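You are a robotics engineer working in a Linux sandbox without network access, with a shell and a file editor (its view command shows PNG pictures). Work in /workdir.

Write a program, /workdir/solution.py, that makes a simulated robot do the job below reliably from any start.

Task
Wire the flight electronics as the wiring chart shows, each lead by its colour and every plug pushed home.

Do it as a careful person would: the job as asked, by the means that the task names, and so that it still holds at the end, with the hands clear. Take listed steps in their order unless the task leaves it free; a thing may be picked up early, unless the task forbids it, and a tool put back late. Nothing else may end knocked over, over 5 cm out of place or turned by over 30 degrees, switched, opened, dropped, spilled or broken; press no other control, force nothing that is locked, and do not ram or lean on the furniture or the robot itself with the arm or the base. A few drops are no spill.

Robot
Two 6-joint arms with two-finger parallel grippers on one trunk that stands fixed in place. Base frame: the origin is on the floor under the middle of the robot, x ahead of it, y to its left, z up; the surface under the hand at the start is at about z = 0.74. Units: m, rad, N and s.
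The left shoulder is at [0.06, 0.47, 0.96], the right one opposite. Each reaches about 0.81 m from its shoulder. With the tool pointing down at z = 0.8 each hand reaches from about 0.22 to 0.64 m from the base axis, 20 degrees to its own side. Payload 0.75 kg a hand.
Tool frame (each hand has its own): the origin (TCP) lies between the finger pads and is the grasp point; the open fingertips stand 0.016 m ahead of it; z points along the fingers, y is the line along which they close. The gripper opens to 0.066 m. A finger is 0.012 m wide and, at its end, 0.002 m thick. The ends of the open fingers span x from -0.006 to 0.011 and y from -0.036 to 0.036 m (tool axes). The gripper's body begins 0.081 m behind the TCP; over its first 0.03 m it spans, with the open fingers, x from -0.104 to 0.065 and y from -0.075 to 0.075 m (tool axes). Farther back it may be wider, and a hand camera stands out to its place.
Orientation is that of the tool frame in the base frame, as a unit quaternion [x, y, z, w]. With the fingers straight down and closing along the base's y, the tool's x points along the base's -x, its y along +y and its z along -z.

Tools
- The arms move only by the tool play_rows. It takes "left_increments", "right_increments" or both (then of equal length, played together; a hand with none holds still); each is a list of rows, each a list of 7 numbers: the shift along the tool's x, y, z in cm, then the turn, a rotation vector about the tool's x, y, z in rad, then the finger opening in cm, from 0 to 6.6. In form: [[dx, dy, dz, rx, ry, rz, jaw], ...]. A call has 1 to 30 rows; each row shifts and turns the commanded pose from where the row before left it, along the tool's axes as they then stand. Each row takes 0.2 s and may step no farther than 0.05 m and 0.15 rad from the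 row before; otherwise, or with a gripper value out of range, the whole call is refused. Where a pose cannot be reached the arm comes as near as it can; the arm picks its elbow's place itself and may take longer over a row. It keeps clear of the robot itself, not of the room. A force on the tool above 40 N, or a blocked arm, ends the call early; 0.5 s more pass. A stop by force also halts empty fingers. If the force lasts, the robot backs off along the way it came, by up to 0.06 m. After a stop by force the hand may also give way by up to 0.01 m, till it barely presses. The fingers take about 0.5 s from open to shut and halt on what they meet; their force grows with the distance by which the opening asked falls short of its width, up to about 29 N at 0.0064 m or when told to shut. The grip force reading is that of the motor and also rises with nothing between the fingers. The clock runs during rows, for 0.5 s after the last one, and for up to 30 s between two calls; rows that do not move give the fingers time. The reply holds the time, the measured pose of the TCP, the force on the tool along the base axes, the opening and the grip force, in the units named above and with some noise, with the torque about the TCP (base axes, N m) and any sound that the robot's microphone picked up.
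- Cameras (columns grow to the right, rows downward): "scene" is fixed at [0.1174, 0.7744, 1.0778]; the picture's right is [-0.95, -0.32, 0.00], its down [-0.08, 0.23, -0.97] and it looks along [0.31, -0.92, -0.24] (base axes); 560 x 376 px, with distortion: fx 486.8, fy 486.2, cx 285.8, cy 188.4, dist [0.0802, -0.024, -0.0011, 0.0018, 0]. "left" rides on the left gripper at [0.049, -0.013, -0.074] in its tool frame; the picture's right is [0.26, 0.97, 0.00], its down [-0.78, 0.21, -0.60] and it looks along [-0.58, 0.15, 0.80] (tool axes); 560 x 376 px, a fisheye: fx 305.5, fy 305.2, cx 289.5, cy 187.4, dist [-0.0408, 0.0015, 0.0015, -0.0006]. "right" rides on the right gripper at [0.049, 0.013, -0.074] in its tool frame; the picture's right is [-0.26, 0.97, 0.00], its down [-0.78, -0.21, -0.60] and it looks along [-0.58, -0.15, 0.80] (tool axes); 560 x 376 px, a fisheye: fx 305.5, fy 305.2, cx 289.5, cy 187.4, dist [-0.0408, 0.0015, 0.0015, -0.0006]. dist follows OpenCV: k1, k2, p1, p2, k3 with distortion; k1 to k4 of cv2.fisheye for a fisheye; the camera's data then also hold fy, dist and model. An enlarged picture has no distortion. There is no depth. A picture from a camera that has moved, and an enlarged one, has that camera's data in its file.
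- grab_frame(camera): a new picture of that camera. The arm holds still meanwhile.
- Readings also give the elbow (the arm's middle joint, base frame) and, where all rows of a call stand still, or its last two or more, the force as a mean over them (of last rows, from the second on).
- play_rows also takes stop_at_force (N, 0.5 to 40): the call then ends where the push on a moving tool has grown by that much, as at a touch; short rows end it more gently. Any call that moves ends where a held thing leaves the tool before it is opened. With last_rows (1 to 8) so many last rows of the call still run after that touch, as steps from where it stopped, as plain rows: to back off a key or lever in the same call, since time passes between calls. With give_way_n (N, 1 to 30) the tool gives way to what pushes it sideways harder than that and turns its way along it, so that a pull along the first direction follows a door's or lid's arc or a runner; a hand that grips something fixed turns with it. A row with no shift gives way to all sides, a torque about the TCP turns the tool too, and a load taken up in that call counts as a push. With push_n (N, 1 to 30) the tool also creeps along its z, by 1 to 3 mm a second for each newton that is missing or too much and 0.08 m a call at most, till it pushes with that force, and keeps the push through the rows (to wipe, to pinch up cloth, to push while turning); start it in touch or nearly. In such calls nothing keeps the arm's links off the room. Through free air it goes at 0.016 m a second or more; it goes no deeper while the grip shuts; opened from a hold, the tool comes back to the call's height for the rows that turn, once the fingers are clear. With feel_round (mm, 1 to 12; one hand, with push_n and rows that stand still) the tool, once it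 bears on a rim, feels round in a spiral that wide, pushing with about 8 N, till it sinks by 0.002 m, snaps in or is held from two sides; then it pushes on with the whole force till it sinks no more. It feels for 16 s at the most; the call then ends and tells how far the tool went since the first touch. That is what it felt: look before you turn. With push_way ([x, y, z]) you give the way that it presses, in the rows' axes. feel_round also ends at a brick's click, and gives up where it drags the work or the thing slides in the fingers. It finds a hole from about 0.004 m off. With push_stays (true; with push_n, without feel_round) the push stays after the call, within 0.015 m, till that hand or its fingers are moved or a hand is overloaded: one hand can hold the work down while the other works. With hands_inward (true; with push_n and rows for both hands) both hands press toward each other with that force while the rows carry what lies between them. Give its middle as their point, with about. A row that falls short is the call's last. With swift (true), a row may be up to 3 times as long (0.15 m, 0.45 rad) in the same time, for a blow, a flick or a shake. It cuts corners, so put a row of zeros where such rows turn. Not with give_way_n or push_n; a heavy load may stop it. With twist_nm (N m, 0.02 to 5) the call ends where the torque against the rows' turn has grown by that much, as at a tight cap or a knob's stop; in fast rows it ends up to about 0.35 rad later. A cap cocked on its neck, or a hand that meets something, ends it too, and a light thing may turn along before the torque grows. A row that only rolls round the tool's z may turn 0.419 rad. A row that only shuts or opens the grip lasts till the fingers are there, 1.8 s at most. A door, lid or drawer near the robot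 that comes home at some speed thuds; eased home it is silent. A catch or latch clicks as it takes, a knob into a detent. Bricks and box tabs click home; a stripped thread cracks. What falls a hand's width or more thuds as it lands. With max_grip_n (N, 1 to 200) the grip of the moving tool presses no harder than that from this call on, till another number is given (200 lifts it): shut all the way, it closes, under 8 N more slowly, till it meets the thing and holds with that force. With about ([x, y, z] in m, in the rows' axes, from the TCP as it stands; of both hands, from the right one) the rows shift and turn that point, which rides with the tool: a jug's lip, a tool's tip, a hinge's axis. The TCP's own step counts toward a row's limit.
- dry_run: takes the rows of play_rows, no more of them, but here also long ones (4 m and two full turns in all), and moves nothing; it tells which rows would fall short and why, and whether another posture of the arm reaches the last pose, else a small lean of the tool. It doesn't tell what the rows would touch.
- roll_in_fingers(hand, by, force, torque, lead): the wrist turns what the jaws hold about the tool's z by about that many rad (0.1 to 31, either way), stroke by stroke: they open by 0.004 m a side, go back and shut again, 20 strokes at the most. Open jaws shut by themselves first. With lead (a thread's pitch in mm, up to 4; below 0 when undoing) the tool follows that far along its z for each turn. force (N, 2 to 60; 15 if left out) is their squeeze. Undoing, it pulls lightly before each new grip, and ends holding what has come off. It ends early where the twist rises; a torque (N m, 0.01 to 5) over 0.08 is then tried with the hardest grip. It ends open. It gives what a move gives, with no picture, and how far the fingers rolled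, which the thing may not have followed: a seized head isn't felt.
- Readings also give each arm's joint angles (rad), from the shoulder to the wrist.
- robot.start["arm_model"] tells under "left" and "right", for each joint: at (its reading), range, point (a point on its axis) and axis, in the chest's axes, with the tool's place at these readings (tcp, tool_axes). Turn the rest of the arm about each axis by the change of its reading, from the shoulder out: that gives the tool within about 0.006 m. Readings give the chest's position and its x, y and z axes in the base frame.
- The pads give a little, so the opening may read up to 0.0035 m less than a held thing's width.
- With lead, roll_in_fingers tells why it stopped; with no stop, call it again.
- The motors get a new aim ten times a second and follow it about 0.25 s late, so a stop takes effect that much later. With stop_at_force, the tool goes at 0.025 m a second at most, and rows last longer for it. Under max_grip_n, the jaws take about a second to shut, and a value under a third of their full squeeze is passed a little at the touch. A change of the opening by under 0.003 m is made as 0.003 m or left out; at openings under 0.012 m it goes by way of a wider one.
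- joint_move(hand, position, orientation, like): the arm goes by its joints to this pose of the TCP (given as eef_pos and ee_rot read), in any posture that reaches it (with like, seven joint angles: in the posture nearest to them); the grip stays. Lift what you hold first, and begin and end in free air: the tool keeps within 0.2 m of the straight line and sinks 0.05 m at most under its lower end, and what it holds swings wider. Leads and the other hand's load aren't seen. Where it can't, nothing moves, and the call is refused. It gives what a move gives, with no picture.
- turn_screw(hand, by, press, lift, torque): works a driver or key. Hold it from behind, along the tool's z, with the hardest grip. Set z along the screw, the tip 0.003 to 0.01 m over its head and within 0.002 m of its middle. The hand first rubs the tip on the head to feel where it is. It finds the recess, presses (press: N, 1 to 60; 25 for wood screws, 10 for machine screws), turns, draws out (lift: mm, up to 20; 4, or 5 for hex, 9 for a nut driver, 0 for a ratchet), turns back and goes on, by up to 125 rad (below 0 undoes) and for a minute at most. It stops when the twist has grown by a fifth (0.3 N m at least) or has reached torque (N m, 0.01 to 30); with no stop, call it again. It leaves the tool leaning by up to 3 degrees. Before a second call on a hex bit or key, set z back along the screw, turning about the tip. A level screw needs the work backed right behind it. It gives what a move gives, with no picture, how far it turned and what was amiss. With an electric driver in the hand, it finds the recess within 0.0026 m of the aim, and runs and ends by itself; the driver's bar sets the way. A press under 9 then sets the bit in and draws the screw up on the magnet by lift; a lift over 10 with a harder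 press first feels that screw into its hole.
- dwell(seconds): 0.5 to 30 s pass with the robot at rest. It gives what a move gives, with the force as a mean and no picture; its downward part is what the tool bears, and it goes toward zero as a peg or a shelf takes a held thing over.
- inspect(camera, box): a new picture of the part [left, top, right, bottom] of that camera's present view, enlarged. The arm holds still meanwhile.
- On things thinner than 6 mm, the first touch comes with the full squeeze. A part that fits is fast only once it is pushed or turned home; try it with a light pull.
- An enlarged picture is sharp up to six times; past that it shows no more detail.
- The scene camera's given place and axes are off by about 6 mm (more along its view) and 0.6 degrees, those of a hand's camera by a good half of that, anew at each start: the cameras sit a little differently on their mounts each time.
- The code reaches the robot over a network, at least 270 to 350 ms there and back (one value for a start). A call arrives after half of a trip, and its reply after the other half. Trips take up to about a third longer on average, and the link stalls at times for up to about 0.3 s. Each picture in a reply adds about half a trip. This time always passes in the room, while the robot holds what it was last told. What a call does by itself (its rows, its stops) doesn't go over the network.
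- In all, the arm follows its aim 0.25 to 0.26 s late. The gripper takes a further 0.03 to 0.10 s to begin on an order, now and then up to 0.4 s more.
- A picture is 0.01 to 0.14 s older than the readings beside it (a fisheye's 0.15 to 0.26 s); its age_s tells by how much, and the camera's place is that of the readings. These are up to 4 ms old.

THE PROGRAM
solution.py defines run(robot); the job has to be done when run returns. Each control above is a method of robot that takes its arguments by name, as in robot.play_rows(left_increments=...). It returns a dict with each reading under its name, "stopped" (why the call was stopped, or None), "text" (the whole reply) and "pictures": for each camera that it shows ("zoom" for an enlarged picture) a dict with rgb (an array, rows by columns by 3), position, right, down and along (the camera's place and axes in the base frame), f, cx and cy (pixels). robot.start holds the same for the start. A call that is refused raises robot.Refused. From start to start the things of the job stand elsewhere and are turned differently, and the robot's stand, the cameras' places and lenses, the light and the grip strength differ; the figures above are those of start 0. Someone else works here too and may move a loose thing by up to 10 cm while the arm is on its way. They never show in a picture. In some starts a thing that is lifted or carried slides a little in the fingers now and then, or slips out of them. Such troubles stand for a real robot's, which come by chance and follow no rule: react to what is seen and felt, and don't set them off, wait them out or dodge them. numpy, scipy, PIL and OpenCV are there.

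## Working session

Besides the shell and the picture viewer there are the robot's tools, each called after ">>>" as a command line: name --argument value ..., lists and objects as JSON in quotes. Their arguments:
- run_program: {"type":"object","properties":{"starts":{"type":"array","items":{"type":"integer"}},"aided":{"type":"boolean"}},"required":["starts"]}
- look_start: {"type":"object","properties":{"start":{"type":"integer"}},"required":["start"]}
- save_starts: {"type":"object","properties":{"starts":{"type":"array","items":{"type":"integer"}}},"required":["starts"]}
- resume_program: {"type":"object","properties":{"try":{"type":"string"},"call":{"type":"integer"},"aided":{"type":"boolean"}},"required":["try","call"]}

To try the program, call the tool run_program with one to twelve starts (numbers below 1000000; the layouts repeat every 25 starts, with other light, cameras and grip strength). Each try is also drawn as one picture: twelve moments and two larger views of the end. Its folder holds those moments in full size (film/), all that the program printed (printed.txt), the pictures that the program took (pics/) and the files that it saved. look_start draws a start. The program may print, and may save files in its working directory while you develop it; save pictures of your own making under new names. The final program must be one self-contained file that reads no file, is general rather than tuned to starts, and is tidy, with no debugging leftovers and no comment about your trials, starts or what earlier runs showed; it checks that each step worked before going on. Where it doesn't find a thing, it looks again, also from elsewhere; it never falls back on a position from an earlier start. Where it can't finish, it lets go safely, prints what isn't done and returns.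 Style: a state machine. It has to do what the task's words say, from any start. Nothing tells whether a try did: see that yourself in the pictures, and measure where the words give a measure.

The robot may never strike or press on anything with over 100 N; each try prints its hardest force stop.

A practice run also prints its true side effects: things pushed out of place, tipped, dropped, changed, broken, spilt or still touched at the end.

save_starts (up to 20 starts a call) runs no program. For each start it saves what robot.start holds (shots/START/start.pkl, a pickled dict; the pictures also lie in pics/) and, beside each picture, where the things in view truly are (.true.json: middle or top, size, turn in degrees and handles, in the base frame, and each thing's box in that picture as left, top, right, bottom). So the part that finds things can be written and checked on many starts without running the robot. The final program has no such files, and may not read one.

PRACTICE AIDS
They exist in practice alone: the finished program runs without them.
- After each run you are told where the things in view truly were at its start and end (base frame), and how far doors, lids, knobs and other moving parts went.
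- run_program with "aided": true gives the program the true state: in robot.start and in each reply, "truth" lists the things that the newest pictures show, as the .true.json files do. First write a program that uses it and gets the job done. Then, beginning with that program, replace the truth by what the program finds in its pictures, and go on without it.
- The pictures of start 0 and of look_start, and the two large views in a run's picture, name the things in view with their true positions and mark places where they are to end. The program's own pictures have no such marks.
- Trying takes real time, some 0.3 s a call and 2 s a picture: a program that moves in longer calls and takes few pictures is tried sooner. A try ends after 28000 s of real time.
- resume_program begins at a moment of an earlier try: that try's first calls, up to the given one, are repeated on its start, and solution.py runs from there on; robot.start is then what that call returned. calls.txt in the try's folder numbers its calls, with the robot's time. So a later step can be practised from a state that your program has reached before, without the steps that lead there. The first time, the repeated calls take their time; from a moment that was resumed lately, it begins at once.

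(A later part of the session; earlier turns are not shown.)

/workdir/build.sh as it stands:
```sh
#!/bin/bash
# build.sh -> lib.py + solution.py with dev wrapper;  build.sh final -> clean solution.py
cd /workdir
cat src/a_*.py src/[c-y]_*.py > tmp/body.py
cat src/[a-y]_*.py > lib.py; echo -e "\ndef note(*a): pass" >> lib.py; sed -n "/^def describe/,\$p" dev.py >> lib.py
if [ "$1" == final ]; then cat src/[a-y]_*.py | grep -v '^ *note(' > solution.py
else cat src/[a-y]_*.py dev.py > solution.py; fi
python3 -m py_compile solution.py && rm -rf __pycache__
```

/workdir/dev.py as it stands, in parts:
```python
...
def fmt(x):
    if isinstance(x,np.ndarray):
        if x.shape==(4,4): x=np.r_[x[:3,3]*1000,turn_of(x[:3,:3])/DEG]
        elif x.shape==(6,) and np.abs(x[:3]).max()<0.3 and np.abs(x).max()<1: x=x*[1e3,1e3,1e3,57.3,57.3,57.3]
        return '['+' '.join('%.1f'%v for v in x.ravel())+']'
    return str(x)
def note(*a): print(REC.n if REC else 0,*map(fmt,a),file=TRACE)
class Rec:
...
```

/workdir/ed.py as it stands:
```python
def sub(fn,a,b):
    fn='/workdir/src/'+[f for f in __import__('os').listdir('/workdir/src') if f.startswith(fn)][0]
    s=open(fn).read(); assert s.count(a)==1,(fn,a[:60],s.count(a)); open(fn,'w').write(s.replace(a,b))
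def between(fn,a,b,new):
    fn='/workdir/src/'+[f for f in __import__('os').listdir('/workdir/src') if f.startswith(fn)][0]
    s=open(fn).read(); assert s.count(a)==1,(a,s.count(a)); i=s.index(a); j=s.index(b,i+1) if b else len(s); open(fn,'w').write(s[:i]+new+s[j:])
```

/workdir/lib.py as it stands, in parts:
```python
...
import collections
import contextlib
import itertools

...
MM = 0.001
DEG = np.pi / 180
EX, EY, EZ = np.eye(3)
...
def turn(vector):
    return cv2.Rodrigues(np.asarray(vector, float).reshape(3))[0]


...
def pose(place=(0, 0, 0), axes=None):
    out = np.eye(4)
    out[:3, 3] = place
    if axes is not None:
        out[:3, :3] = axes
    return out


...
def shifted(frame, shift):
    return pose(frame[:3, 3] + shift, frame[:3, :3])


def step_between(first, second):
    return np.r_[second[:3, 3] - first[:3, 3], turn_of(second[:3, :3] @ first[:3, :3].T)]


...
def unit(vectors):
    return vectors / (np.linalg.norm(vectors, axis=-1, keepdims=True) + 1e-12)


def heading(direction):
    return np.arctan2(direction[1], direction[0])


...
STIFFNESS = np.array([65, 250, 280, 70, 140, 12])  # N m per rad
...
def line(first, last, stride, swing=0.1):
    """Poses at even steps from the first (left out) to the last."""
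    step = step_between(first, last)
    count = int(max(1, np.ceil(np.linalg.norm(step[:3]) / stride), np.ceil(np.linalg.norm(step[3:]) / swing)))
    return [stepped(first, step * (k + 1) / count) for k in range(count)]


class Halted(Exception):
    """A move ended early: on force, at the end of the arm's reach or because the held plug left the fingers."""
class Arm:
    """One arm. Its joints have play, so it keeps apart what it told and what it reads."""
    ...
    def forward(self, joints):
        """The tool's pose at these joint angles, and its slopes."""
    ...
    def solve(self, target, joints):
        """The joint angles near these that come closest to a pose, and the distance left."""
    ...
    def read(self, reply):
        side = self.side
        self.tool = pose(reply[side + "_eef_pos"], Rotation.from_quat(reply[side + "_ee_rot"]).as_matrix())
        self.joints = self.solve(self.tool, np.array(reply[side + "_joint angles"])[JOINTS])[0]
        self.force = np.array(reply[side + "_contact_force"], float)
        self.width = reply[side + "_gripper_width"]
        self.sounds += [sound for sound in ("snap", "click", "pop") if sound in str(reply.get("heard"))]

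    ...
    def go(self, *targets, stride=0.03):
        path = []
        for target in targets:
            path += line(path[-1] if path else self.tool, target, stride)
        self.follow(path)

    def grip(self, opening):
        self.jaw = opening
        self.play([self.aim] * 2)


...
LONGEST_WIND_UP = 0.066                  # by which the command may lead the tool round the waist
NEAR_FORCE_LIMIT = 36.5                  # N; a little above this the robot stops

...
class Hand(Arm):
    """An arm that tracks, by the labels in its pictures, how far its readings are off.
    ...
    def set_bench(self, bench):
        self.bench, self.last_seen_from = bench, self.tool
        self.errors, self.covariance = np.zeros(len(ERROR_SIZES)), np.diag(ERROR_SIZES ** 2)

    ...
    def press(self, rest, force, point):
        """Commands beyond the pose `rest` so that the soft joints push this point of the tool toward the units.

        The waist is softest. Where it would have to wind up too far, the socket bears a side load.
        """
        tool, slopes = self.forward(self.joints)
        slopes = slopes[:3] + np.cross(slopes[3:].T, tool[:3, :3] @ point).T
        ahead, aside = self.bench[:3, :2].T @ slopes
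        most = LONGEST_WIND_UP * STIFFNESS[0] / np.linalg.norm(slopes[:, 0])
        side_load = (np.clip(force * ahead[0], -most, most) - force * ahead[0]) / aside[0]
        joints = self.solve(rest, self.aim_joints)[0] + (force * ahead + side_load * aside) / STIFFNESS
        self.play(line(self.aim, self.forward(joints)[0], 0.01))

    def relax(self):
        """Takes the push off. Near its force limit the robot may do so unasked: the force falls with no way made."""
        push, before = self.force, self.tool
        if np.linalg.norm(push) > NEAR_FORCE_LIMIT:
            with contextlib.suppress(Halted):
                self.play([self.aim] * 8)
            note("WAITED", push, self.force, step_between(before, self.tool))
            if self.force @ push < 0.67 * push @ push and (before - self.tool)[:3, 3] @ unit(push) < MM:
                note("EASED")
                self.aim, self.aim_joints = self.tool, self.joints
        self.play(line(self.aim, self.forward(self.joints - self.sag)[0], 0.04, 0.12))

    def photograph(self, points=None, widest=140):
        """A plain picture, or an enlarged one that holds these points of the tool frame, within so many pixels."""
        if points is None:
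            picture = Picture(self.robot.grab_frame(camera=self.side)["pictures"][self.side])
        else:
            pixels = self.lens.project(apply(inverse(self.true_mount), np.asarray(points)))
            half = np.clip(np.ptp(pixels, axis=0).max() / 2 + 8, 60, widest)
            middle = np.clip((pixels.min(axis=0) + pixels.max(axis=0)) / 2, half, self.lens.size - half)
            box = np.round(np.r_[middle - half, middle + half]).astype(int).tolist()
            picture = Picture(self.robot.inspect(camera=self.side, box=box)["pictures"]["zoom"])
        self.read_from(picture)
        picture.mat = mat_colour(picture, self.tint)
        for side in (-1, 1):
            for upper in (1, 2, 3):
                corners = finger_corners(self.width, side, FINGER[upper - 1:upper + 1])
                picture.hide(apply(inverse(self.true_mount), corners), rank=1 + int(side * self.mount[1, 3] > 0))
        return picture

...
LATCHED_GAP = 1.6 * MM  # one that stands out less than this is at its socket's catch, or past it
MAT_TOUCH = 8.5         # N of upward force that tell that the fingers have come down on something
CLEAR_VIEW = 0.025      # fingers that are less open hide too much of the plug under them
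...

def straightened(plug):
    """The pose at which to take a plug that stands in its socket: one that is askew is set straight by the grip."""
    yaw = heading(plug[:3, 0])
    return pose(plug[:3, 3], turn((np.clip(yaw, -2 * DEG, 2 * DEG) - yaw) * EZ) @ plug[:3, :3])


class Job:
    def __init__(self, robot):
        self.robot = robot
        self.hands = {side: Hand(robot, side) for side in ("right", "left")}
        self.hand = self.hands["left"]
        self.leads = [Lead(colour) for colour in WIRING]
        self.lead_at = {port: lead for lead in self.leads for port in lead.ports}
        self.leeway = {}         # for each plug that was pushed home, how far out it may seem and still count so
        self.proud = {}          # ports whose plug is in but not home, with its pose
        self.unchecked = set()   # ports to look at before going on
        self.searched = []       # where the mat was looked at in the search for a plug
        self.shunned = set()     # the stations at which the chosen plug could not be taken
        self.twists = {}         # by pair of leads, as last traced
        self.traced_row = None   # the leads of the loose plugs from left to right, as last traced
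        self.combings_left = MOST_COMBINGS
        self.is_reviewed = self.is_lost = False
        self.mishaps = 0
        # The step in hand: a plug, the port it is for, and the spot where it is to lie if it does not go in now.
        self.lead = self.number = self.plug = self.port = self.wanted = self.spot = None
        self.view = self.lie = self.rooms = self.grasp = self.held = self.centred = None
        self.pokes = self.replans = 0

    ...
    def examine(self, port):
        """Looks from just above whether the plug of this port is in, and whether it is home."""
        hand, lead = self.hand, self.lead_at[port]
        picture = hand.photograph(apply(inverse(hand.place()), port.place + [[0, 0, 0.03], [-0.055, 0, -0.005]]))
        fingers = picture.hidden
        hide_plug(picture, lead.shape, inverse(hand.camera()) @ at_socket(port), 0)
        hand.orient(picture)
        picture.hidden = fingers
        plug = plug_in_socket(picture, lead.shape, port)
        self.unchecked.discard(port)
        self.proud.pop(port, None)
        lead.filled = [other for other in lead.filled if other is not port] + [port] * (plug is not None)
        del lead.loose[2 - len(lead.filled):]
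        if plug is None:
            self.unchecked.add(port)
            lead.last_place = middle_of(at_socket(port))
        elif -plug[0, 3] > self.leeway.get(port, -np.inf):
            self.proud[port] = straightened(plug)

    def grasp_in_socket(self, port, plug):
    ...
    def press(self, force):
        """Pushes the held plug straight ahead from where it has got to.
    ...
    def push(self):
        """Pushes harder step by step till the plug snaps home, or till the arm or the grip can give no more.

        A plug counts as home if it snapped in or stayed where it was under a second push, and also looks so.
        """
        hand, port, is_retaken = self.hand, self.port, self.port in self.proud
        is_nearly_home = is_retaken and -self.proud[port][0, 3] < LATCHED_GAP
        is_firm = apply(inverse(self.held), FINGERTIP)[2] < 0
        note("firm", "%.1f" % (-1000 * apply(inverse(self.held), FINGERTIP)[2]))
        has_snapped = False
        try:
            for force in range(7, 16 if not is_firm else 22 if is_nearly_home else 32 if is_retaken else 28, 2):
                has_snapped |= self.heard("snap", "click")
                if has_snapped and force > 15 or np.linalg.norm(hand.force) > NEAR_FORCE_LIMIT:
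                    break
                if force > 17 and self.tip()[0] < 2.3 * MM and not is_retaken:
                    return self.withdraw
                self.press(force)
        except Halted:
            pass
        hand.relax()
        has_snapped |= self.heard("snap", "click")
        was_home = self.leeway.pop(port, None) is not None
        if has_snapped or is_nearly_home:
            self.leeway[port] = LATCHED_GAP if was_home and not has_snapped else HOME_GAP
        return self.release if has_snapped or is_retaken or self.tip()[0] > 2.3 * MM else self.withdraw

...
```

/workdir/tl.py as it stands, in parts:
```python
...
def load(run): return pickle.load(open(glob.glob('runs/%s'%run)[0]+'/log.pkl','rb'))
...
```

```bash
cd /workdir; cat > e2.py <<'E'
from ed import *
between('f_','''        self.play(line(self.aim, self.forward(joints)[0], 0.01))
''','''    def photograph(''','''        self.play(line(self.aim, self.forward(joints)[0], 0.01))
        if np.linalg.norm(self.force) > NEAR_FORCE_LIMIT:
            self.confirm_push(slopes / STIFFNESS @ slopes.T)

    def confirm_push(self, softness):
        """Near its force limit the robot may take a push off untold. Then the force falls with no way made."""
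        push, before = self.force, self.tool
        self.play([self.aim] * 2)
        share = self.force @ softness @ push / (push @ softness @ push)
        note("WAITED", push, self.force, step_between(before, self.tool), "%.2f" % share)
        if share < 0.45 and (before - self.tool)[:3, 3] @ unit(push) < 1.5 * MM:
            note("EASED")
            self.aim, self.aim_joints = self.tool, self.joints
            raise Halted("the push was taken off")

    def relax(self):
        self.play(line(self.aim, self.forward(self.joints - self.sag)[0], 0.04, 0.12))

''')
sub('f_','NEAR_FORCE_LIMIT = 36.5                  # N; a little above this the robot stops','NEAR_FORCE_LIMIT = 33                    # N')
sub('j_','np.linalg.norm(hand.force) > NEAR_FORCE_LIMIT','np.linalg.norm(hand.force) > HARDEST_PUSH')
sub('j_','MAT_TOUCH = ','''SOCKET_PLAY = 2 * DEG   # by which a plug that is home may stand askew
HARDEST_PUSH = 34.5     # N as read; one more step would meet the robot's force limit
MAT_TOUCH = ''')
sub('a_','import contextlib\n','')
between('j_','def straightened(plug):','class Job:','''def skew(plug):
    """How far a plug is turned in its socket beyond the socket's play."""
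    yaw = heading(plug[:3, 0])
    return yaw - np.clip(yaw, -SOCKET_PLAY, SOCKET_PLAY)


''')
sub('j_','''        elif -plug[0, 3] > self.leeway.get(port, -np.inf):
            self.proud[port] = straightened(plug)
''','''        elif -plug[0, 3] + lead.shape.width * abs(skew(plug)) > self.leeway.get(port, -np.inf):
            self.proud[port] = pose(plug[:3, 3], turn(-skew(plug) * EZ) @ plug[:3, :3])
''')
sub('j_','# ports whose plug is in but not home, with its pose','# ports whose plug is in but not home, with its pose once the fingers set it straight')
E
PYTHONPATH=. python3 e2.py; cp dev_clean.py dev.py; cat >> dev.py <<'E'
def run(robot):
    global REC
    REC=Rec(robot)
    hand=Hand(REC,'left'); hand.jaw=0.0; hand.set_bench(pose([0.563,0,0.737]))
    play=hand.play
    def fake(aims):
        hand.aim=aims[-1]; hand.aim_joints=hand.solve(hand.aim,hand.joints)[0]; hand.force=np.array(robot.start['left_contact_force']); hand.play=play
    hand.play=fake; before=hand.tool
    try: hand.press(hand.tool,21,np.array([0,0,0.01]))
    except Halted as e: print('halted',e)
    hand.relax(); print('moved',fmt(step_between(before,hand.tool)),hand.force)
    hand.grip(0.02); hand.go(shifted(hand.tool,0.04*EZ),stride=0.015); print('rose',fmt(step_between(before,hand.tool)),hand.force)
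    print(TRACE.getvalue())
E
./build.sh; awk 'length>120 && !/note\(/' src/*.py | head -3 | cut -c1-60
```

```text
(no output)
```

>>> resume_program --try "035_start183" --call 567

```text
start 183: the program ran to its end; ended at 1043 s after 6 calls; force stops 0; side effects: none; picture: runs/044_start183/film.png
truly, at the start (base frame, m): green lead middle [0.386, 0.091, 0.742]; green plug middle [0.507, 0.124, 0.745], turned -88.0 degrees; green plug middle [0.509, 0.068, 0.745], turned -88.0 degrees; blue lead middle [0.345, 0.177, 0.742]; blue plug middle [0.463, 0.213, 0.745], turned -86.0 degrees; blue plug middle [0.467, 0.157, 0.745], turned -86.0 degrees; red lead middle [0.36, -0.166, 0.743]; red plug middle [0.481, -0.165, 0.746], turned -99.0 degrees; red plug middle [0.473, -0.22, 0.746], turned -104.0 degrees; yellow lead middle [0.366, -0.076, 0.743]; yellow plug middle [0.47, -0.006, 0.746], turned -69.0 degrees; yellow plug middle [0.489, -0.058, 0.746], turned -72.0 degrees; orange lead middle [0.388, -0.377, 0.743]; orange plug middle [0.506, -0.361, 0.746], turned -93.0 degrees; orange plug middle [0.51, -0.417, 0.746], turned -97.0 degrees; white lead middle [0.368, -0.303, 0.743]
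truly, at the end (base frame, m): green lead middle [0.41, 0.075, 0.748]; green plug middle [0.519, 0.093, 0.746], turned -101.0 degrees; green plug middle [0.542, 0.048, 0.772], turned -90.0 degrees; blue lead middle [0.428, 0.069, 0.756]; blue plug middle [0.545, 0.13, 0.772], turned -90.0 degrees; blue plug middle [0.545, 0.006, 0.772], turned -90.0 degrees; red lead middle [0.431, -0.111, 0.755]; red plug middle [0.545, -0.036, 0.772], turned -90.0 degrees; red plug middle [0.546, -0.153, 0.772], turned -89.0 degrees; yellow lead middle [0.444, -0.179, 0.757]; yellow plug middle [0.547, -0.078, 0.772], turned -90.0 degrees; orange lead middle [0.427, -0.226, 0.757]; orange plug middle [0.545, -0.197, 0.773], turned -90.0 degrees; white lead middle [0.427, -0.41, 0.756]; white plug middle [0.545, -0.445, 0.772], turned -90.0 degrees; wiring chart middle [0.769, -0.125, 0.883], turned -87.0 degrees
halted the push was taken off
moved [-0.8 0.0 0.1 0.2 0.1 -0.3] [-9.7  8.9 -3.1]
rose [0.9 0.7 41.6 0.5 -0.0 -0.0] [ 7.7 -7.6 -5. ]
3 WAITED [-36.1 17.7 1.0] [8.7 -9.2 1.4] [-0.2 0.0 -0.1 0.0 0.0 0.0] -0.17
3 EASED
```

```bash
cd /workdir; cp dev_clean.py dev.py; ./build.sh
```

```text
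(no output)
```

>>> run_program --starts '[199,200,201,202,203,204,205,206,207,208,209,210]'

```text
start 199: the program ran to its end; ended at 810 s after 485 calls; force stops 1, the hardest at 40 N; side effects: none; picture: runs/045_start199/film.png
truly, at the start (base frame, m): green lead middle [0.35, 0.056, 0.742]; green plug middle [0.458, 0.121, 0.745], turned -72.0 degrees; green plug middle [0.475, 0.067, 0.745], turned -72.0 degrees; blue lead middle [0.349, 0.253, 0.742]; blue plug middle [0.469, 0.223, 0.745], turned -117.0 degrees; blue plug middle [0.443, 0.173, 0.745], turned -117.0 degrees; red lead middle [0.294, -0.195, 0.742]; red plug middle [0.404, -0.139, 0.746], turned -76.0 degrees; red plug middle [0.418, -0.193, 0.746], turned -76.0 degrees; yellow lead middle [0.378, -0.063, 0.742]; yellow plug middle [0.503, -0.045, 0.746], turned -95.0 degrees; yellow plug middle [0.498, -0.101, 0.746], turned -95.0 degrees; orange lead middle [0.36, -0.47, 0.742]; orange plug middle [0.464, -0.402, 0.746], turned -70.0 degrees; orange plug middle [0.483, -0.454, 0.746], turned -70.0 degrees; white lead middle [0.366, -0.272, 0.742]
truly, at the end (base frame, m): green lead middle [0.431, 0.132, 0.756]; green plug middle [0.548, 0.22, 0.772], turned -91.0 degrees; green plug middle [0.548, 0.048, 0.772], turned -90.0 degrees; blue lead middle [0.43, 0.083, 0.755]; blue plug middle [0.546, 0.13, 0.772], turned -90.0 degrees; blue plug middle [0.545, 0.006, 0.772], turned -90.0 degrees; red lead middle [0.428, -0.106, 0.756]; red plug middle [0.545, -0.037, 0.773], turned -89.0 degrees; red plug middle [0.545, -0.153, 0.773], turned -89.0 degrees; yellow lead middle [0.439, -0.195, 0.759]; yellow plug middle [0.547, -0.078, 0.773], turned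 -90.0 degrees; yellow plug middle [0.547, -0.315, 0.772], turned -90.0 degrees; orange lead middle [0.427, -0.225, 0.755]; orange plug middle [0.545, -0.197, 0.772], turned -90.0 degrees; orange plug middle [0.545, -0.272, 0.773], turned -91.0 degrees; white lead middle [0.427, -0.41, 0.756]

start 200: the program ran to its end; ended at 835 s after 483 calls; force stops 1, the hardest at 40 N; side effects: none; picture: runs/045_start200/film.png
truly, at the start (base frame, m): green lead middle [0.327, 0.09, 0.742]; green plug middle [0.448, 0.123, 0.745], turned -87.0 degrees; green plug middle [0.451, 0.067, 0.745], turned -87.0 degrees; blue lead middle [0.343, 0.218, 0.742]; blue plug middle [0.452, 0.275, 0.745], turned -75.0 degrees; blue plug middle [0.466, 0.221, 0.745], turned -75.0 degrees; red lead middle [0.303, -0.2, 0.742]; red plug middle [0.419, -0.157, 0.746], turned -83.0 degrees; red plug middle [0.426, -0.213, 0.746], turned -83.0 degrees; yellow lead middle [0.306, -0.08, 0.742]; yellow plug middle [0.414, -0.016, 0.746], turned -72.0 degrees; yellow plug middle [0.431, -0.069, 0.746], turned -72.0 degrees; orange lead middle [0.288, -0.428, 0.742]; orange plug middle [0.401, -0.378, 0.746], turned -79.0 degrees; orange plug middle [0.412, -0.433, 0.746], turned -79.0 degrees; white lead middle [0.325, -0.344, 0.742]
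truly, at the end (base frame, m): green lead middle [0.382, 0.127, 0.755]; green plug middle [0.498, 0.22, 0.772], turned -90.0 degrees; green plug middle [0.498, 0.048, 0.772], turned -90.0 degrees; blue lead middle [0.378, 0.071, 0.756]; blue plug middle [0.495, 0.13, 0.772], turned -90.0 degrees; blue plug middle [0.495, 0.006, 0.772], turned -90.0 degrees; red lead middle [0.378, -0.103, 0.755]; red plug middle [0.496, -0.036, 0.772], turned -90.0 degrees; red plug middle [0.496, -0.153, 0.772], turned -89.0 degrees; yellow lead middle [0.389, -0.196, 0.759]; yellow plug middle [0.497, -0.078, 0.772], turned -90.0 degrees; orange lead middle [0.377, -0.227, 0.755]; orange plug middle [0.495, -0.197, 0.773], turned -89.0 degrees; orange plug middle [0.495, -0.272, 0.773], turned -89.0 degrees; white lead middle [0.377, -0.409, 0.757]; white plug middle [0.495, -0.445, 0.773], turned -90.0 degrees

start 201: the program ran to its end; ended at 1143 s after 630 calls; force stops 0; side effects: none; picture: runs/045_start201/film.png
truly, at the start (base frame, m): green lead middle [0.329, 0.026, 0.743]; green plug middle [0.454, 0.081, 0.745], turned -76.0 degrees; green plug middle [0.441, 0.023, 0.746], turned -69.0 degrees; blue lead middle [0.386, 0.228, 0.742]; blue plug middle [0.509, 0.244, 0.745], turned -96.0 degrees; blue plug middle [0.503, 0.188, 0.745], turned -96.0 degrees; red lead middle [0.381, -0.145, 0.743]; red plug middle [0.503, -0.153, 0.746], turned -108.0 degrees; red plug middle [0.486, -0.206, 0.746], turned -108.0 degrees; yellow lead middle [0.392, -0.042, 0.743]; yellow plug middle [0.512, -0.013, 0.746], turned -86.0 degrees; yellow plug middle [0.517, -0.067, 0.746], turned -91.0 degrees; orange lead middle [0.346, -0.382, 0.742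]; orange plug middle [0.467, -0.36, 0.746], turned -93.0 degrees; orange plug middle [0.465, -0.416, 0.746], turned -93.0 degrees; white lead middle [0.283, -0.205, 0.742]
truly, at the end (base frame, m): green lead middle [0.433, 0.118, 0.757]; green plug middle [0.548, 0.22, 0.772], turned -90.0 degrees; green plug middle [0.548, 0.048, 0.772], turned -90.0 degrees; blue lead middle [0.43, 0.085, 0.757]; blue plug middle [0.545, 0.13, 0.773], turned -90.0 degrees; blue plug middle [0.545, 0.006, 0.772], turned -91.0 degrees; red lead middle [0.43, -0.111, 0.755]; red plug middle [0.545, -0.036, 0.772], turned -89.0 degrees; red plug middle [0.546, -0.153, 0.772], turned -90.0 degrees; yellow lead middle [0.44, -0.194, 0.758]; yellow plug middle [0.547, -0.078, 0.772], turned -90.0 degrees; yellow plug middle [0.547, -0.315, 0.772], turned -90.0 degrees; orange lead middle [0.427, -0.226, 0.754]; orange plug middle [0.545, -0.197, 0.772], turned -89.0 degrees; orange plug middle [0.546, -0.272, 0.773], turned -90.0 degrees; white lead middle [0.427, -0.41, 0.756]

start 202: the program ran to its end; ended at 999 s after 572 calls; force stops 0; side effects: none; picture: runs/045_start202/film.png
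truly, at the start (base frame, m): green lead middle [0.362, 0.06, 0.742]; green plug middle [0.482, 0.097, 0.745], turned -86.0 degrees; green plug middle [0.486, 0.041, 0.745], turned -86.0 degrees; blue lead middle [0.393, 0.25, 0.742]; blue plug middle [0.517, 0.252, 0.745], turned -102.0 degrees; blue plug middle [0.505, 0.197, 0.745], turned -102.0 degrees; red lead middle [0.362, -0.121, 0.743]; red plug middle [0.48, -0.153, 0.746], turned -113.0 degrees; red plug middle [0.457, -0.202, 0.746], turned -115.0 degrees; yellow lead middle [0.342, -0.091, 0.743]; yellow plug middle [0.464, -0.057, 0.746], turned -87.0 degrees; yellow plug middle [0.465, -0.11, 0.747], turned -89.0 degrees; orange lead middle [0.296, -0.37, 0.742]; orange plug middle [0.419, -0.38, 0.746], turned -108.0 degrees; orange plug middle [0.402, -0.433, 0.746], turned -108.0 degrees; white lead middle [0.31, -0.293, 0.742]
truly, at the end (base frame, m): green lead middle [0.433, 0.119, 0.756]; green plug middle [0.548, 0.22, 0.772], turned -90.0 degrees; green plug middle [0.548, 0.048, 0.772], turned -90.0 degrees; blue lead middle [0.431, 0.085, 0.755]; blue plug middle [0.546, 0.13, 0.772], turned -90.0 degrees; blue plug middle [0.545, 0.006, 0.772], turned -90.0 degrees; red lead middle [0.434, -0.119, 0.755]; red plug middle [0.546, -0.036, 0.772], turned -90.0 degrees; red plug middle [0.545, -0.153, 0.773], turned -90.0 degrees; yellow lead middle [0.442, -0.185, 0.756]; yellow plug middle [0.547, -0.078, 0.772], turned -90.0 degrees; yellow plug middle [0.547, -0.315, 0.772], turned -90.0 degrees; orange lead middle [0.427, -0.228, 0.757]; orange plug middle [0.545, -0.197, 0.773], turned -90.0 degrees; orange plug middle [0.545, -0.272, 0.773], turned -89.0 degrees; white lead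 middle [0.426, -0.393, 0.756]

start 203: the program ran to its end; ended at 879 s after 521 calls; force stops 0; side effects: none; picture: runs/045_start203/film.png
truly, at the start (base frame, m): green lead middle [0.353, 0.119, 0.743]; green plug middle [0.478, 0.116, 0.746], turned -101.0 degrees; green plug middle [0.465, 0.061, 0.745], turned -105.0 degrees; blue lead middle [0.399, 0.149, 0.742]; blue plug middle [0.49, 0.232, 0.745], turned -62.0 degrees; blue plug middle [0.518, 0.183, 0.745], turned -61.0 degrees; red lead middle [0.311, -0.122, 0.742]; red plug middle [0.434, -0.129, 0.746], turned -106.0 degrees; red plug middle [0.419, -0.182, 0.746], turned -106.0 degrees; yellow lead middle [0.358, -0.019, 0.742]; yellow plug middle [0.48, 0.007, 0.746], turned -91.0 degrees; yellow plug middle [0.48, -0.049, 0.746], turned -91.0 degrees; orange lead middle [0.363, -0.467, 0.742]; orange plug middle [0.451, -0.38, 0.746], turned -58.0 degrees; orange plug middle [0.481, -0.428, 0.746], turned -58.0 degrees; white lead middle [0.339, -0.235, 0.742]
truly, at the end (base frame, m): green lead middle [0.431, 0.132, 0.757]; green plug middle [0.548, 0.22, 0.772], turned -90.0 degrees; green plug middle [0.548, 0.048, 0.772], turned -90.0 degrees; blue lead middle [0.43, 0.083, 0.755]; blue plug middle [0.545, 0.13, 0.772], turned -90.0 degrees; blue plug middle [0.545, 0.006, 0.772], turned -90.0 degrees; red lead middle [0.429, -0.108, 0.754]; red plug middle [0.546, -0.036, 0.772], turned -90.0 degrees; red plug middle [0.545, -0.153, 0.773], turned -89.0 degrees; yellow lead middle [0.44, -0.194, 0.757]; yellow plug middle [0.547, -0.078, 0.772], turned -90.0 degrees; orange lead middle [0.427, -0.225, 0.754]; orange plug middle [0.546, -0.197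, 0.772], turned -90.0 degrees; orange plug middle [0.546, -0.272, 0.772], turned -90.0 degrees; white lead middle [0.427, -0.41, 0.756]; white plug middle [0.545, -0.445, 0.772], turned -90.0 degrees

start 204: the program ran to its end; ended at 852 s after 520 calls; force stops 0; side effects: none; picture: runs/045_start204/film.png
truly, at the start (base frame, m): green lead middle [0.342, 0.098, 0.742]; green plug middle [0.467, 0.105, 0.745], turned -99.0 degrees; green plug middle [0.458, 0.05, 0.745], turned -99.0 degrees; blue lead middle [0.357, 0.235, 0.742]; blue plug middle [0.48, 0.234, 0.745], turned -104.0 degrees; blue plug middle [0.467, 0.18, 0.745], turned -104.0 degrees; red lead middle [0.349, -0.158, 0.742]; red plug middle [0.471, -0.174, 0.746], turned -110.0 degrees; red plug middle [0.452, -0.226, 0.746], turned -110.0 degrees; yellow lead middle [0.373, -0.057, 0.742]; yellow plug middle [0.485, 0.0, 0.746], turned -76.0 degrees; yellow plug middle [0.499, -0.054, 0.746], turned -76.0 degrees; orange lead middle [0.349, -0.443, 0.742]; orange plug middle [0.472, -0.435, 0.746], turned -99.0 degrees; orange plug middle [0.463, -0.49, 0.746], turned -99.0 degrees; white lead middle [0.37, -0.322, 0.742]
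truly, at the end (base frame, m): green lead middle [0.433, 0.119, 0.757]; green plug middle [0.548, 0.22, 0.772], turned -90.0 degrees; green plug middle [0.548, 0.048, 0.772], turned -90.0 degrees; blue lead middle [0.431, 0.086, 0.756]; blue plug middle [0.545, 0.13, 0.772], turned -90.0 degrees; blue plug middle [0.545, 0.006, 0.773], turned -90.0 degrees; red lead middle [0.428, -0.103, 0.756]; red plug middle [0.545, -0.036, 0.772], turned -89.0 degrees; red plug middle [0.546, -0.153, 0.772], turned -90.0 degrees; yellow lead middle [0.439, -0.196, 0.759]; yellow plug middle [0.547, -0.078, 0.772], turned -90.0 degrees; yellow plug middle [0.547, -0.315, 0.773], turned -90.0 degrees; orange lead middle [0.427, -0.227, 0.755]; orange plug middle [0.545, -0.197, 0.773], turned -89.0 degrees; orange plug middle [0.545, -0.272, 0.773], turned -89.0 degrees; white lead middle [0.427, -0.394, 0.757]

start 205: the program ran to its end; ended at 910 s after 516 calls; force stops 0; side effects: none; picture: runs/045_start205/film.png
truly, at the start (base frame, m): green lead middle [0.269, 0.072, 0.742]; green plug middle [0.394, 0.07, 0.745], turned -104.0 degrees; green plug middle [0.381, 0.015, 0.745], turned -104.0 degrees; blue lead middle [0.289, 0.179, 0.742]; blue plug middle [0.404, 0.224, 0.745], turned -82.0 degrees; blue plug middle [0.412, 0.169, 0.745], turned -82.0 degrees; red lead middle [0.275, -0.168, 0.742]; red plug middle [0.397, -0.147, 0.746], turned -93.0 degrees; red plug middle [0.394, -0.203, 0.746], turned -93.0 degrees; yellow lead middle [0.337, -0.107, 0.742]; yellow plug middle [0.445, -0.071, 0.746], turned -68.0 degrees; yellow plug middle [0.466, -0.123, 0.746], turned -68.0 degrees; orange lead middle [0.342, -0.454, 0.742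]; orange plug middle [0.446, -0.387, 0.746], turned -70.0 degrees; orange plug middle [0.465, -0.439, 0.746], turned -70.0 degrees; white lead middle [0.299, -0.335, 0.742]
truly, at the end (base frame, m): green lead middle [0.383, 0.119, 0.757]; green plug middle [0.498, 0.22, 0.772], turned -90.0 degrees; green plug middle [0.498, 0.048, 0.772], turned -90.0 degrees; blue lead middle [0.38, 0.087, 0.756]; blue plug middle [0.495, 0.13, 0.772], turned -90.0 degrees; blue plug middle [0.495, 0.007, 0.772], turned -92.0 degrees; red lead middle [0.38, -0.112, 0.755]; red plug middle [0.496, -0.036, 0.772], turned -90.0 degrees; red plug middle [0.495, -0.153, 0.773], turned -90.0 degrees; yellow lead middle [0.391, -0.187, 0.757]; yellow plug middle [0.497, -0.078, 0.772], turned -90.0 degrees; yellow plug middle [0.497, -0.315, 0.772], turned -91.0 degrees; orange lead middle [0.377, -0.225, 0.755]; orange plug middle [0.496, -0.197, 0.772], turned -90.0 degrees; orange plug middle [0.496, -0.272, 0.773], turned -91.0 degrees; white lead middle [0.377, -0.409, 0.757]

start 206: the program ran to its end; ended at 801 s after 481 calls; force stops 0; side effects: none; picture: runs/045_start206/film.png
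truly, at the start (base frame, m): green lead middle [0.34, 0.042, 0.742]; green plug middle [0.442, 0.114, 0.745], turned -64.0 degrees; green plug middle [0.464, 0.065, 0.745], turned -75.0 degrees; blue lead middle [0.4, 0.261, 0.742]; blue plug middle [0.524, 0.262, 0.745], turned -103.0 degrees; blue plug middle [0.511, 0.207, 0.745], turned -103.0 degrees; red lead middle [0.329, -0.152, 0.742]; red plug middle [0.452, -0.17, 0.746], turned -112.0 degrees; red plug middle [0.431, -0.222, 0.746], turned -112.0 degrees; yellow lead middle [0.358, -0.048, 0.742]; yellow plug middle [0.476, -0.006, 0.746], turned -82.0 degrees; yellow plug middle [0.482, -0.061, 0.746], turned -91.0 degrees; orange lead middle [0.276, -0.471, 0.742]; orange plug middle [0.363, -0.383, 0.746], turned -57.0 degrees; orange plug middle [0.393, -0.43, 0.746], turned -58.0 degrees; white lead middle [0.357, -0.359, 0.742]
truly, at the end (base frame, m): green lead middle [0.433, 0.119, 0.756]; green plug middle [0.548, 0.22, 0.772], turned -90.0 degrees; green plug middle [0.547, 0.048, 0.772], turned -90.0 degrees; blue lead middle [0.431, 0.086, 0.755]; blue plug middle [0.546, 0.13, 0.772], turned -90.0 degrees; blue plug middle [0.545, 0.006, 0.772], turned -90.0 degrees; red lead middle [0.428, -0.104, 0.755]; red plug middle [0.546, -0.036, 0.772], turned -90.0 degrees; red plug middle [0.545, -0.153, 0.773], turned -90.0 degrees; yellow lead middle [0.439, -0.196, 0.758]; yellow plug middle [0.548, -0.078, 0.772], turned -90.0 degrees; yellow plug middle [0.547, -0.315, 0.773], turned -90.0 degrees; orange lead middle [0.427, -0.225, 0.755]; orange plug middle [0.545, -0.197, 0.773], turned -90.0 degrees; orange plug middle [0.545, -0.272, 0.773], turned -90.0 degrees; white lead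 middle [0.427, -0.409, 0.756]

start 207: the program ran to its end; ended at 1131 s after 654 calls; force stops 1, the hardest at 40 N; side effects: none; picture: runs/045_start207/film.png
truly, at the start (base frame, m): green lead middle [0.354, 0.087, 0.742]; green plug middle [0.477, 0.114, 0.745], turned -90.0 degrees; green plug middle [0.477, 0.058, 0.745], turned -90.0 degrees; blue lead middle [0.351, 0.255, 0.742]; blue plug middle [0.471, 0.226, 0.745], turned -117.0 degrees; blue plug middle [0.445, 0.176, 0.745], turned -117.0 degrees; red lead middle [0.304, -0.188, 0.744]; red plug middle [0.413, -0.127, 0.746], turned -73.0 degrees; red plug middle [0.427, -0.185, 0.746], turned -75.0 degrees; yellow lead middle [0.392, -0.109, 0.742]; yellow plug middle [0.514, -0.082, 0.746], turned -91.0 degrees; yellow plug middle [0.514, -0.138, 0.746], turned -90.0 degrees; orange lead middle [0.328, -0.459, 0.742]; orange plug middle [0.405, -0.362, 0.746], turned -51.0 degrees; orange plug middle [0.439, -0.406, 0.746], turned -51.0 degrees; white lead middle [0.272, -0.206, 0.744]
truly, at the end (base frame, m): green lead middle [0.433, 0.119, 0.756]; green plug middle [0.548, 0.22, 0.772], turned -90.0 degrees; green plug middle [0.548, 0.048, 0.772], turned -90.0 degrees; blue lead middle [0.43, 0.085, 0.755]; blue plug middle [0.545, 0.13, 0.772], turned -91.0 degrees; blue plug middle [0.545, 0.006, 0.772], turned -91.0 degrees; red lead middle [0.428, -0.105, 0.755]; red plug middle [0.546, -0.036, 0.772], turned -89.0 degrees; red plug middle [0.545, -0.154, 0.772], turned -89.0 degrees; yellow lead middle [0.439, -0.195, 0.758]; yellow plug middle [0.547, -0.078, 0.772], turned -90.0 degrees; yellow plug middle [0.547, -0.315, 0.772], turned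 -90.0 degrees; orange lead middle [0.427, -0.224, 0.755]; orange plug middle [0.546, -0.197, 0.772], turned -90.0 degrees; orange plug middle [0.545, -0.272, 0.772], turned -90.0 degrees; white lead middle [0.427, -0.41, 0.756]

start 208: the program ran to its end; ended at 1130 s after 644 calls; force stops 0; side effects: none; picture: runs/045_start208/film.png
truly, at the start (base frame, m): green lead middle [0.386, 0.091, 0.742]; green plug middle [0.507, 0.124, 0.745], turned -88.0 degrees; green plug middle [0.509, 0.068, 0.745], turned -88.0 degrees; blue lead middle [0.345, 0.177, 0.742]; blue plug middle [0.463, 0.213, 0.745], turned -86.0 degrees; blue plug middle [0.467, 0.157, 0.745], turned -86.0 degrees; red lead middle [0.36, -0.166, 0.743]; red plug middle [0.481, -0.165, 0.746], turned -99.0 degrees; red plug middle [0.473, -0.219, 0.746], turned -104.0 degrees; yellow lead middle [0.366, -0.076, 0.743]; yellow plug middle [0.47, -0.006, 0.746], turned -69.0 degrees; yellow plug middle [0.489, -0.058, 0.746], turned -72.0 degrees; orange lead middle [0.388, -0.377, 0.743]; orange plug middle [0.506, -0.36, 0.746], turned -93.0 degrees; orange plug middle [0.51, -0.417, 0.746], turned -97.0 degrees; white lead middle [0.368, -0.303, 0.743]
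truly, at the end (base frame, m): green lead middle [0.431, 0.132, 0.757]; green plug middle [0.548, 0.22, 0.772], turned -90.0 degrees; green plug middle [0.548, 0.048, 0.772], turned -90.0 degrees; blue lead middle [0.43, 0.083, 0.755]; blue plug middle [0.545, 0.13, 0.772], turned -90.0 degrees; blue plug middle [0.545, 0.006, 0.772], turned -90.0 degrees; red lead middle [0.432, -0.112, 0.756]; red plug middle [0.546, -0.036, 0.773], turned -90.0 degrees; red plug middle [0.546, -0.153, 0.773], turned -90.0 degrees; yellow lead middle [0.443, -0.18, 0.757]; yellow plug middle [0.547, -0.078, 0.772], turned -90.0 degrees; orange lead middle [0.427, -0.226, 0.756]; orange plug middle [0.546, -0.197, 0.773], turned -90.0 degrees; orange plug middle [0.546, -0.272, 0.772], turned -90.0 degrees; white lead middle [0.427, -0.41, 0.756]; white plug middle [0.545, -0.445, 0.772], turned -90.0 degrees

start 209: the program ran to its end; ended at 819 s after 481 calls; force stops 0; side effects: none; picture: runs/045_start209/film.png
truly, at the start (base frame, m): green lead middle [0.367, 0.124, 0.742]; green plug middle [0.492, 0.113, 0.745], turned -105.0 degrees; green plug middle [0.475, 0.06, 0.745], turned -108.0 degrees; blue lead middle [0.322, 0.179, 0.744]; blue plug middle [0.428, 0.242, 0.745], turned -71.0 degrees; blue plug middle [0.445, 0.188, 0.745], turned -74.0 degrees; red lead middle [0.31, -0.116, 0.742]; red plug middle [0.43, -0.145, 0.746], turned -116.0 degrees; red plug middle [0.405, -0.195, 0.746], turned -116.0 degrees; yellow lead middle [0.317, -0.019, 0.742]; yellow plug middle [0.442, -0.002, 0.746], turned -95.0 degrees; yellow plug middle [0.437, -0.058, 0.746], turned -95.0 degrees; orange lead middle [0.338, -0.453, 0.742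]; orange plug middle [0.44, -0.383, 0.746], turned -69.0 degrees; orange plug middle [0.46, -0.435, 0.746], turned -69.0 degrees; white lead middle [0.389, -0.342, 0.742]
truly, at the end (base frame, m): green lead middle [0.433, 0.118, 0.756]; green plug middle [0.548, 0.22, 0.772], turned -90.0 degrees; green plug middle [0.548, 0.048, 0.772], turned -90.0 degrees; blue lead middle [0.431, 0.085, 0.755]; blue plug middle [0.546, 0.13, 0.772], turned -90.0 degrees; blue plug middle [0.545, 0.006, 0.772], turned -90.0 degrees; red lead middle [0.428, -0.104, 0.755]; red plug middle [0.546, -0.036, 0.772], turned -90.0 degrees; red plug middle [0.545, -0.153, 0.773], turned -90.0 degrees; yellow lead middle [0.439, -0.196, 0.758]; yellow plug middle [0.547, -0.078, 0.772], turned -90.0 degrees; yellow plug middle [0.547, -0.315, 0.773], turned -90.0 degrees; orange lead middle [0.427, -0.226, 0.755]; orange plug middle [0.545, -0.197, 0.773], turned -89.0 degrees; orange plug middle [0.545, -0.272, 0.773], turned -90.0 degrees; white lead middle [0.427, -0.41, 0.756]

start 210: the program ran to its end; ended at 1249 s after 700 calls; force stops 0; side effects: none; picture: runs/045_start210/film.png
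truly, at the start (base frame, m): green lead middle [0.276, 0.086, 0.743]; green plug middle [0.399, 0.057, 0.745], turned -117.0 degrees; green plug middle [0.373, 0.007, 0.745], turned -117.0 degrees; blue lead middle [0.284, 0.143, 0.743]; blue plug middle [0.385, 0.211, 0.745], turned -72.0 degrees; blue plug middle [0.407, 0.159, 0.745], turned -67.0 degrees; red lead middle [0.271, -0.193, 0.742]; red plug middle [0.366, -0.114, 0.746], turned -63.0 degrees; red plug middle [0.391, -0.163, 0.746], turned -63.0 degrees; yellow lead middle [0.343, -0.049, 0.742]; yellow plug middle [0.466, -0.026, 0.746], turned -92.0 degrees; yellow plug middle [0.464, -0.082, 0.746], turned -92.0 degrees; orange lead middle [0.265, -0.371, 0.744]; orange plug middle [0.386, -0.41, 0.746], turned -122.0 degrees; orange plug middle [0.351, -0.457, 0.746], turned -119.0 degrees; white lead middle [0.328, -0.386, 0.743]
truly, at the end (base frame, m): green lead middle [0.383, 0.122, 0.756]; green plug middle [0.498, 0.22, 0.772], turned -90.0 degrees; green plug middle [0.498, 0.048, 0.772], turned -90.0 degrees; blue lead middle [0.382, 0.093, 0.756]; blue plug middle [0.495, 0.13, 0.772], turned -90.0 degrees; blue plug middle [0.495, 0.007, 0.772], turned -91.0 degrees; red lead middle [0.383, -0.115, 0.755]; red plug middle [0.496, -0.036, 0.772], turned -90.0 degrees; red plug middle [0.495, -0.153, 0.773], turned -90.0 degrees; yellow lead middle [0.393, -0.181, 0.757]; yellow plug middle [0.497, -0.078, 0.772], turned -90.0 degrees; yellow plug middle [0.497, -0.315, 0.772], turned -90.0 degrees; orange lead middle [0.377, -0.226, 0.757]; orange plug middle [0.495, -0.197, 0.773], turned -90.0 degrees; orange plug middle [0.495, -0.272, 0.773], turned -89.0 degrees; white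 lead middle [0.377, -0.409, 0.757]
```

```bash
cd /workdir; cp -r src src_045; for d in runs/045_*; do echo ${d:14} snaps $(grep -c "snap" $d/trace.txt) pops $(grep -c -E "pop|thud" $d/trace.txt) mishaps $(grep -c MISHAP $d/trace.txt) retakes $(grep -c "(retake)" $d/trace.txt) eased $(grep -c EASED $d/trace.txt) $(cat $d/printed.txt); done; grep -h WAITED runs/045_*/trace.txt | awk '{print $NF}' | sort -n | tr '\n' ' '; ./build.sh final; cp solution.py sol_final.py; grep -c -E "note\(|traceback|pickle" solution.py; awk 'length>120' solution.py | wc -l; wc solution.py
```

```text
199 snaps 12 pops 0 mishaps 0 retakes 0 eased 0
200 snaps 12 pops 0 mishaps 0 retakes 1 eased 0
201 snaps 12 pops 0 mishaps 0 retakes 1 eased 0
202 snaps 12 pops 0 mishaps 1 retakes 0 eased 0
203 snaps 12 pops 0 mishaps 0 retakes 1 eased 0
204 snaps 12 pops 0 mishaps 0 retakes 0 eased 0
205 snaps 12 pops 0 mishaps 0 retakes 1 eased 0
206 snaps 12 pops 0 mishaps 0 retakes 0 eased 0
207 snaps 12 pops 0 mishaps 0 retakes 2 eased 0
208 snaps 12 pops 0 mishaps 0 retakes 1 eased 0
209 snaps 12 pops 0 mishaps 0 retakes 0 eased 0
210 snaps 12 pops 0 mishaps 0 retakes 1 eased 0
0.52 0.74 0.75 0.79 0.84 0.85 0.86 0.88 0.89 0.90 0.91 0.91 0.93 0.94 0.94 0.95 0.95 0.95 0.95 0.95 0.96 0.96 0.96 0.96 0.97 0.97 0.97 0.97 0.97 0.97 0.97 0.97 0.98 0.98 0.98 0.99 0.99 1.00 1.01 1.01 1.01 1.02 1.03 1.03 1.03 1.04 1.04 1.05 1.05 1.06 0
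0
  2342  15203 122016 solution.py
```

```bash
cd /workdir; grep -B2 -A4 -E "WAITED.* 0\.(52|7.)$" runs/045_*/trace.txt | sed 's/runs.045_//; s/.trace.txt//' | grep -E "WAITED|push|TEXT" | cut -c1-150; grep -B9 -A14 MISHAP runs/045_start202/trace.txt | grep -v -E " (fix|lying|rooms) " | cut -c1-330
```

```text
start200-79 push 13 [3.6 -0.0 -0.3 -0.1 0.4 -0.8] [-25.5 -14.8 1.0] rise -0.2
start200-81   TEXT t=167  heard: snap
start200:81 WAITED [-30.7 -17.1 0.5] [-19.8 -5.6 -0.6] [3.7 -0.7 0.3 0.2 -0.3 0.5] 0.75
start200-81 push 15 [8.3 -0.4 0.1 -0.1 0.1 -0.3] [-19.8 -5.6 -0.6] rise -0.1
start209-270 push 15 [5.7 -0.2 -0.6 0.1 -0.6 0.8] [-26.0 -10.7 -3.4] rise -0.8
start209-271 push 17 [6.5 -0.3 -0.7 -0.0 -0.5 0.8] [-27.8 -10.9 -2.5] rise -0.9
start209:273 WAITED [-30.7 -13.3 -4.6] [-8.4 8.9 -3.1] [1.0 0.3 -0.1 0.3 -0.2 -0.1] 0.52
start209-273 push 19 [7.9 -0.0 -0.7 0.3 -0.5 0.5] [-8.4 8.9 -3.1] rise -1.0
start209-275   TEXT t=473  heard: snap
start209:275 WAITED [-33.7 -15.1 -4.1] [-17.9 0.1 -6.2] [3.6 -0.8 0.3 0.5 -0.5 0.1] 0.74
start209-275 push 21 [11.8 -0.7 -0.0 0.4 -0.6 0.5] [-17.9 0.1 -6.2] rise -1.0
start210-490 push 13 [3.2 0.0 -0.6 -0.2 0.3 -1.0] [-12.0 -1.7 -0.1] rise -0.0
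start210-491 push 15 [3.8 0.0 -0.6 -0.0 0.3 -1.3] [-27.2 15.9 -0.9] rise -0.5
start210:493 WAITED [-28.6 18.2 -0.4] [-18.6 2.7 -0.8] [0.2 0.0 0.1 -0.1 0.0 -0.0] 0.79
start210-493 push 17 [4.5 -0.0 -0.6 -0.1 0.5 -0.9] [-18.6 2.7 -0.8] rise -0.5
start210-494 push 19 [6.3 -0.3 -0.2 -0.2 0.4 -1.0] [-17.2 4.8 -5.5] rise -0.4
start210-495   TEXT t=930  heard: snap
start210-496 WAITED [-30.8 20.3 -1.8] [-29.9 18.4 -1.2] [0.0 -0.1 0.0 -0.0 -0.0 0.1] 0.97
223 hover [-29.8 192.0 5.9 -0.2 0.4 -9.3]  0.92
223 STATE take
225 close [-30.0 192.3 6.7 -0.0 1.0 -8.9] 0.87
226 descended [-1.5 -0.2 0.1 -0.2 -0.0 -0.3]
227 gripped [-0.2 0.9 0.3 -0.2 -0.0 -0.3] width 15.8
227 STATE carry
228   TEXT t=436 stopped in row 6 (left hand): the held thing left the tool; the commanded pose is now the measured one stopped in row 6 (left hand): the held thing left the tool; the commanded pose is now the measured one
228 MISHAP n.py", line 814, in follow /     self.play(aims[first:first + 30]) /     ~~~~~~~~~^^^^^^^^^^^^^^^^^^^^^^^^ /   File "solution.py", line 793, in play /     raise Halted(reply["stopped"]) / <run_path>.Halted: stopped in row 6 (left hand): the held thing left the tool; the commanded pose is now the measured one / 
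228 STATE recover
228 STATE let_go
229 STATE rise
229 STATE choose
229 order  B0
229 ===== blue POSITIONING UNIT DATA 
229 STATE find
231 found [-31.2 203.0 3.0 0.3 -0.0 -4.8]  0.98
231 STATE plan
231 grasp left pitch 20 station 21 opening 31.3 aside 0.0 spare 16.9  roll 0 
231 STATE hover
```

```bash
cd /workdir; cat > t_stop3.py <<'E'
import pickle,glob,re,numpy as np,lib as G
np.set_printoptions(suppress=True,precision=2,linewidth=220)
stop,wait=[],[]
for f in sorted(glob.glob('runs/0[34][0-9]_*/log.pkl')):
    st,L=pickle.load(open(f,'rb'))
    class R: start=st
    if 'arm_model' not in st: continue
    W={int(m[1]) for m in re.finditer(r'(\d+) WAITED',open(f.replace('log.pkl','trace.txt')).read())}
    arms={s:G.Arm(R,s) for s in ('left','right')}
    for i,(n,k,o,_) in enumerate(L):
        if n!='play_rows': continue
        for s,a in arms.items():
            if s+'_increments' not in k: continue
            for r in k[s+'_increments']: a.aim=a.aim@G.pose(np.array(r[:3])/100,G.turn(r[3:6]))
            P,before=a.force,a.tool; a.read(o)
            is_stop=bool(o['stopped']) and 'force' in o['stopped']
            if (is_stop and np.linalg.norm(P)>15) or i+1 in W:
                J=a.forward(a.joints)[1][:3]; C=J/G.STIFFNESS@J.T; F=a.force
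                dj=a.solve(a.aim,a.joints)[0]-a.joints+G.SAG; d=(a.aim-a.tool)[:3,3]
                rec=(F@C@P/(P@C@P), -F@d/(dj@(G.STIFFNESS*dj)), F@d/(P@d), -J[:,0]@F/65/dj[0], -F@G.unit(d),1000*(before-a.tool)[:3,3]@G.unit(P),1000*np.linalg.norm(d))
                is_eased=f[5:17]=='042_start189' and i+1==415
                (stop if is_stop or is_eased else wait).append(rec)
                if is_eased: a.aim=a.tool
            if o['stopped']: a.aim=a.tool
for j,nm in enumerate(['soft','work','along/before','waist','N along windup','advance','windup']):
    print(nm,'| reset top',np.sort(np.array(stop)[:,j])[-6:],'| held low',np.sort(np.array(wait)[:,j])[:7])
print(len(stop),len(wait))
E
python3 t_stop3.py
```

```text
soft | reset top [0.08 0.09 0.09 0.1  0.17 0.2 ] | held low [0.55 0.76 0.76 0.76 0.83 0.86 0.86]
work | reset top [0.01 0.01 0.03 0.04 0.05 0.07] | held low [0.45 0.58 0.61 0.64 0.66 0.69 0.7 ]
along/before | reset top [0.01 0.01 0.04 0.05 0.06 0.1 ] | held low [0.79 0.89 0.9  0.9  0.91 0.91 0.92]
waist | reset top [0.1  0.14 0.14 0.23 0.25 0.26] | held low [0.62 0.69 0.7  0.71 0.72 0.73 0.73]
N along windup | reset top [0.16 0.18 0.49 0.73 0.73 0.86] | held low [7.32 7.55 8.34 8.6  8.77 8.9  8.96]
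advance | reset top [1.41 1.59 1.75 1.81 1.82 2.14] | held low [-0.01  0.    0.    0.    0.    0.    0.  ]
windup | reset top [74.01 74.15 74.44 74.49 75.03 75.65] | held low [44.33 44.48 44.73 47.34 48.03 50.15 54.2 ]
27 68
```

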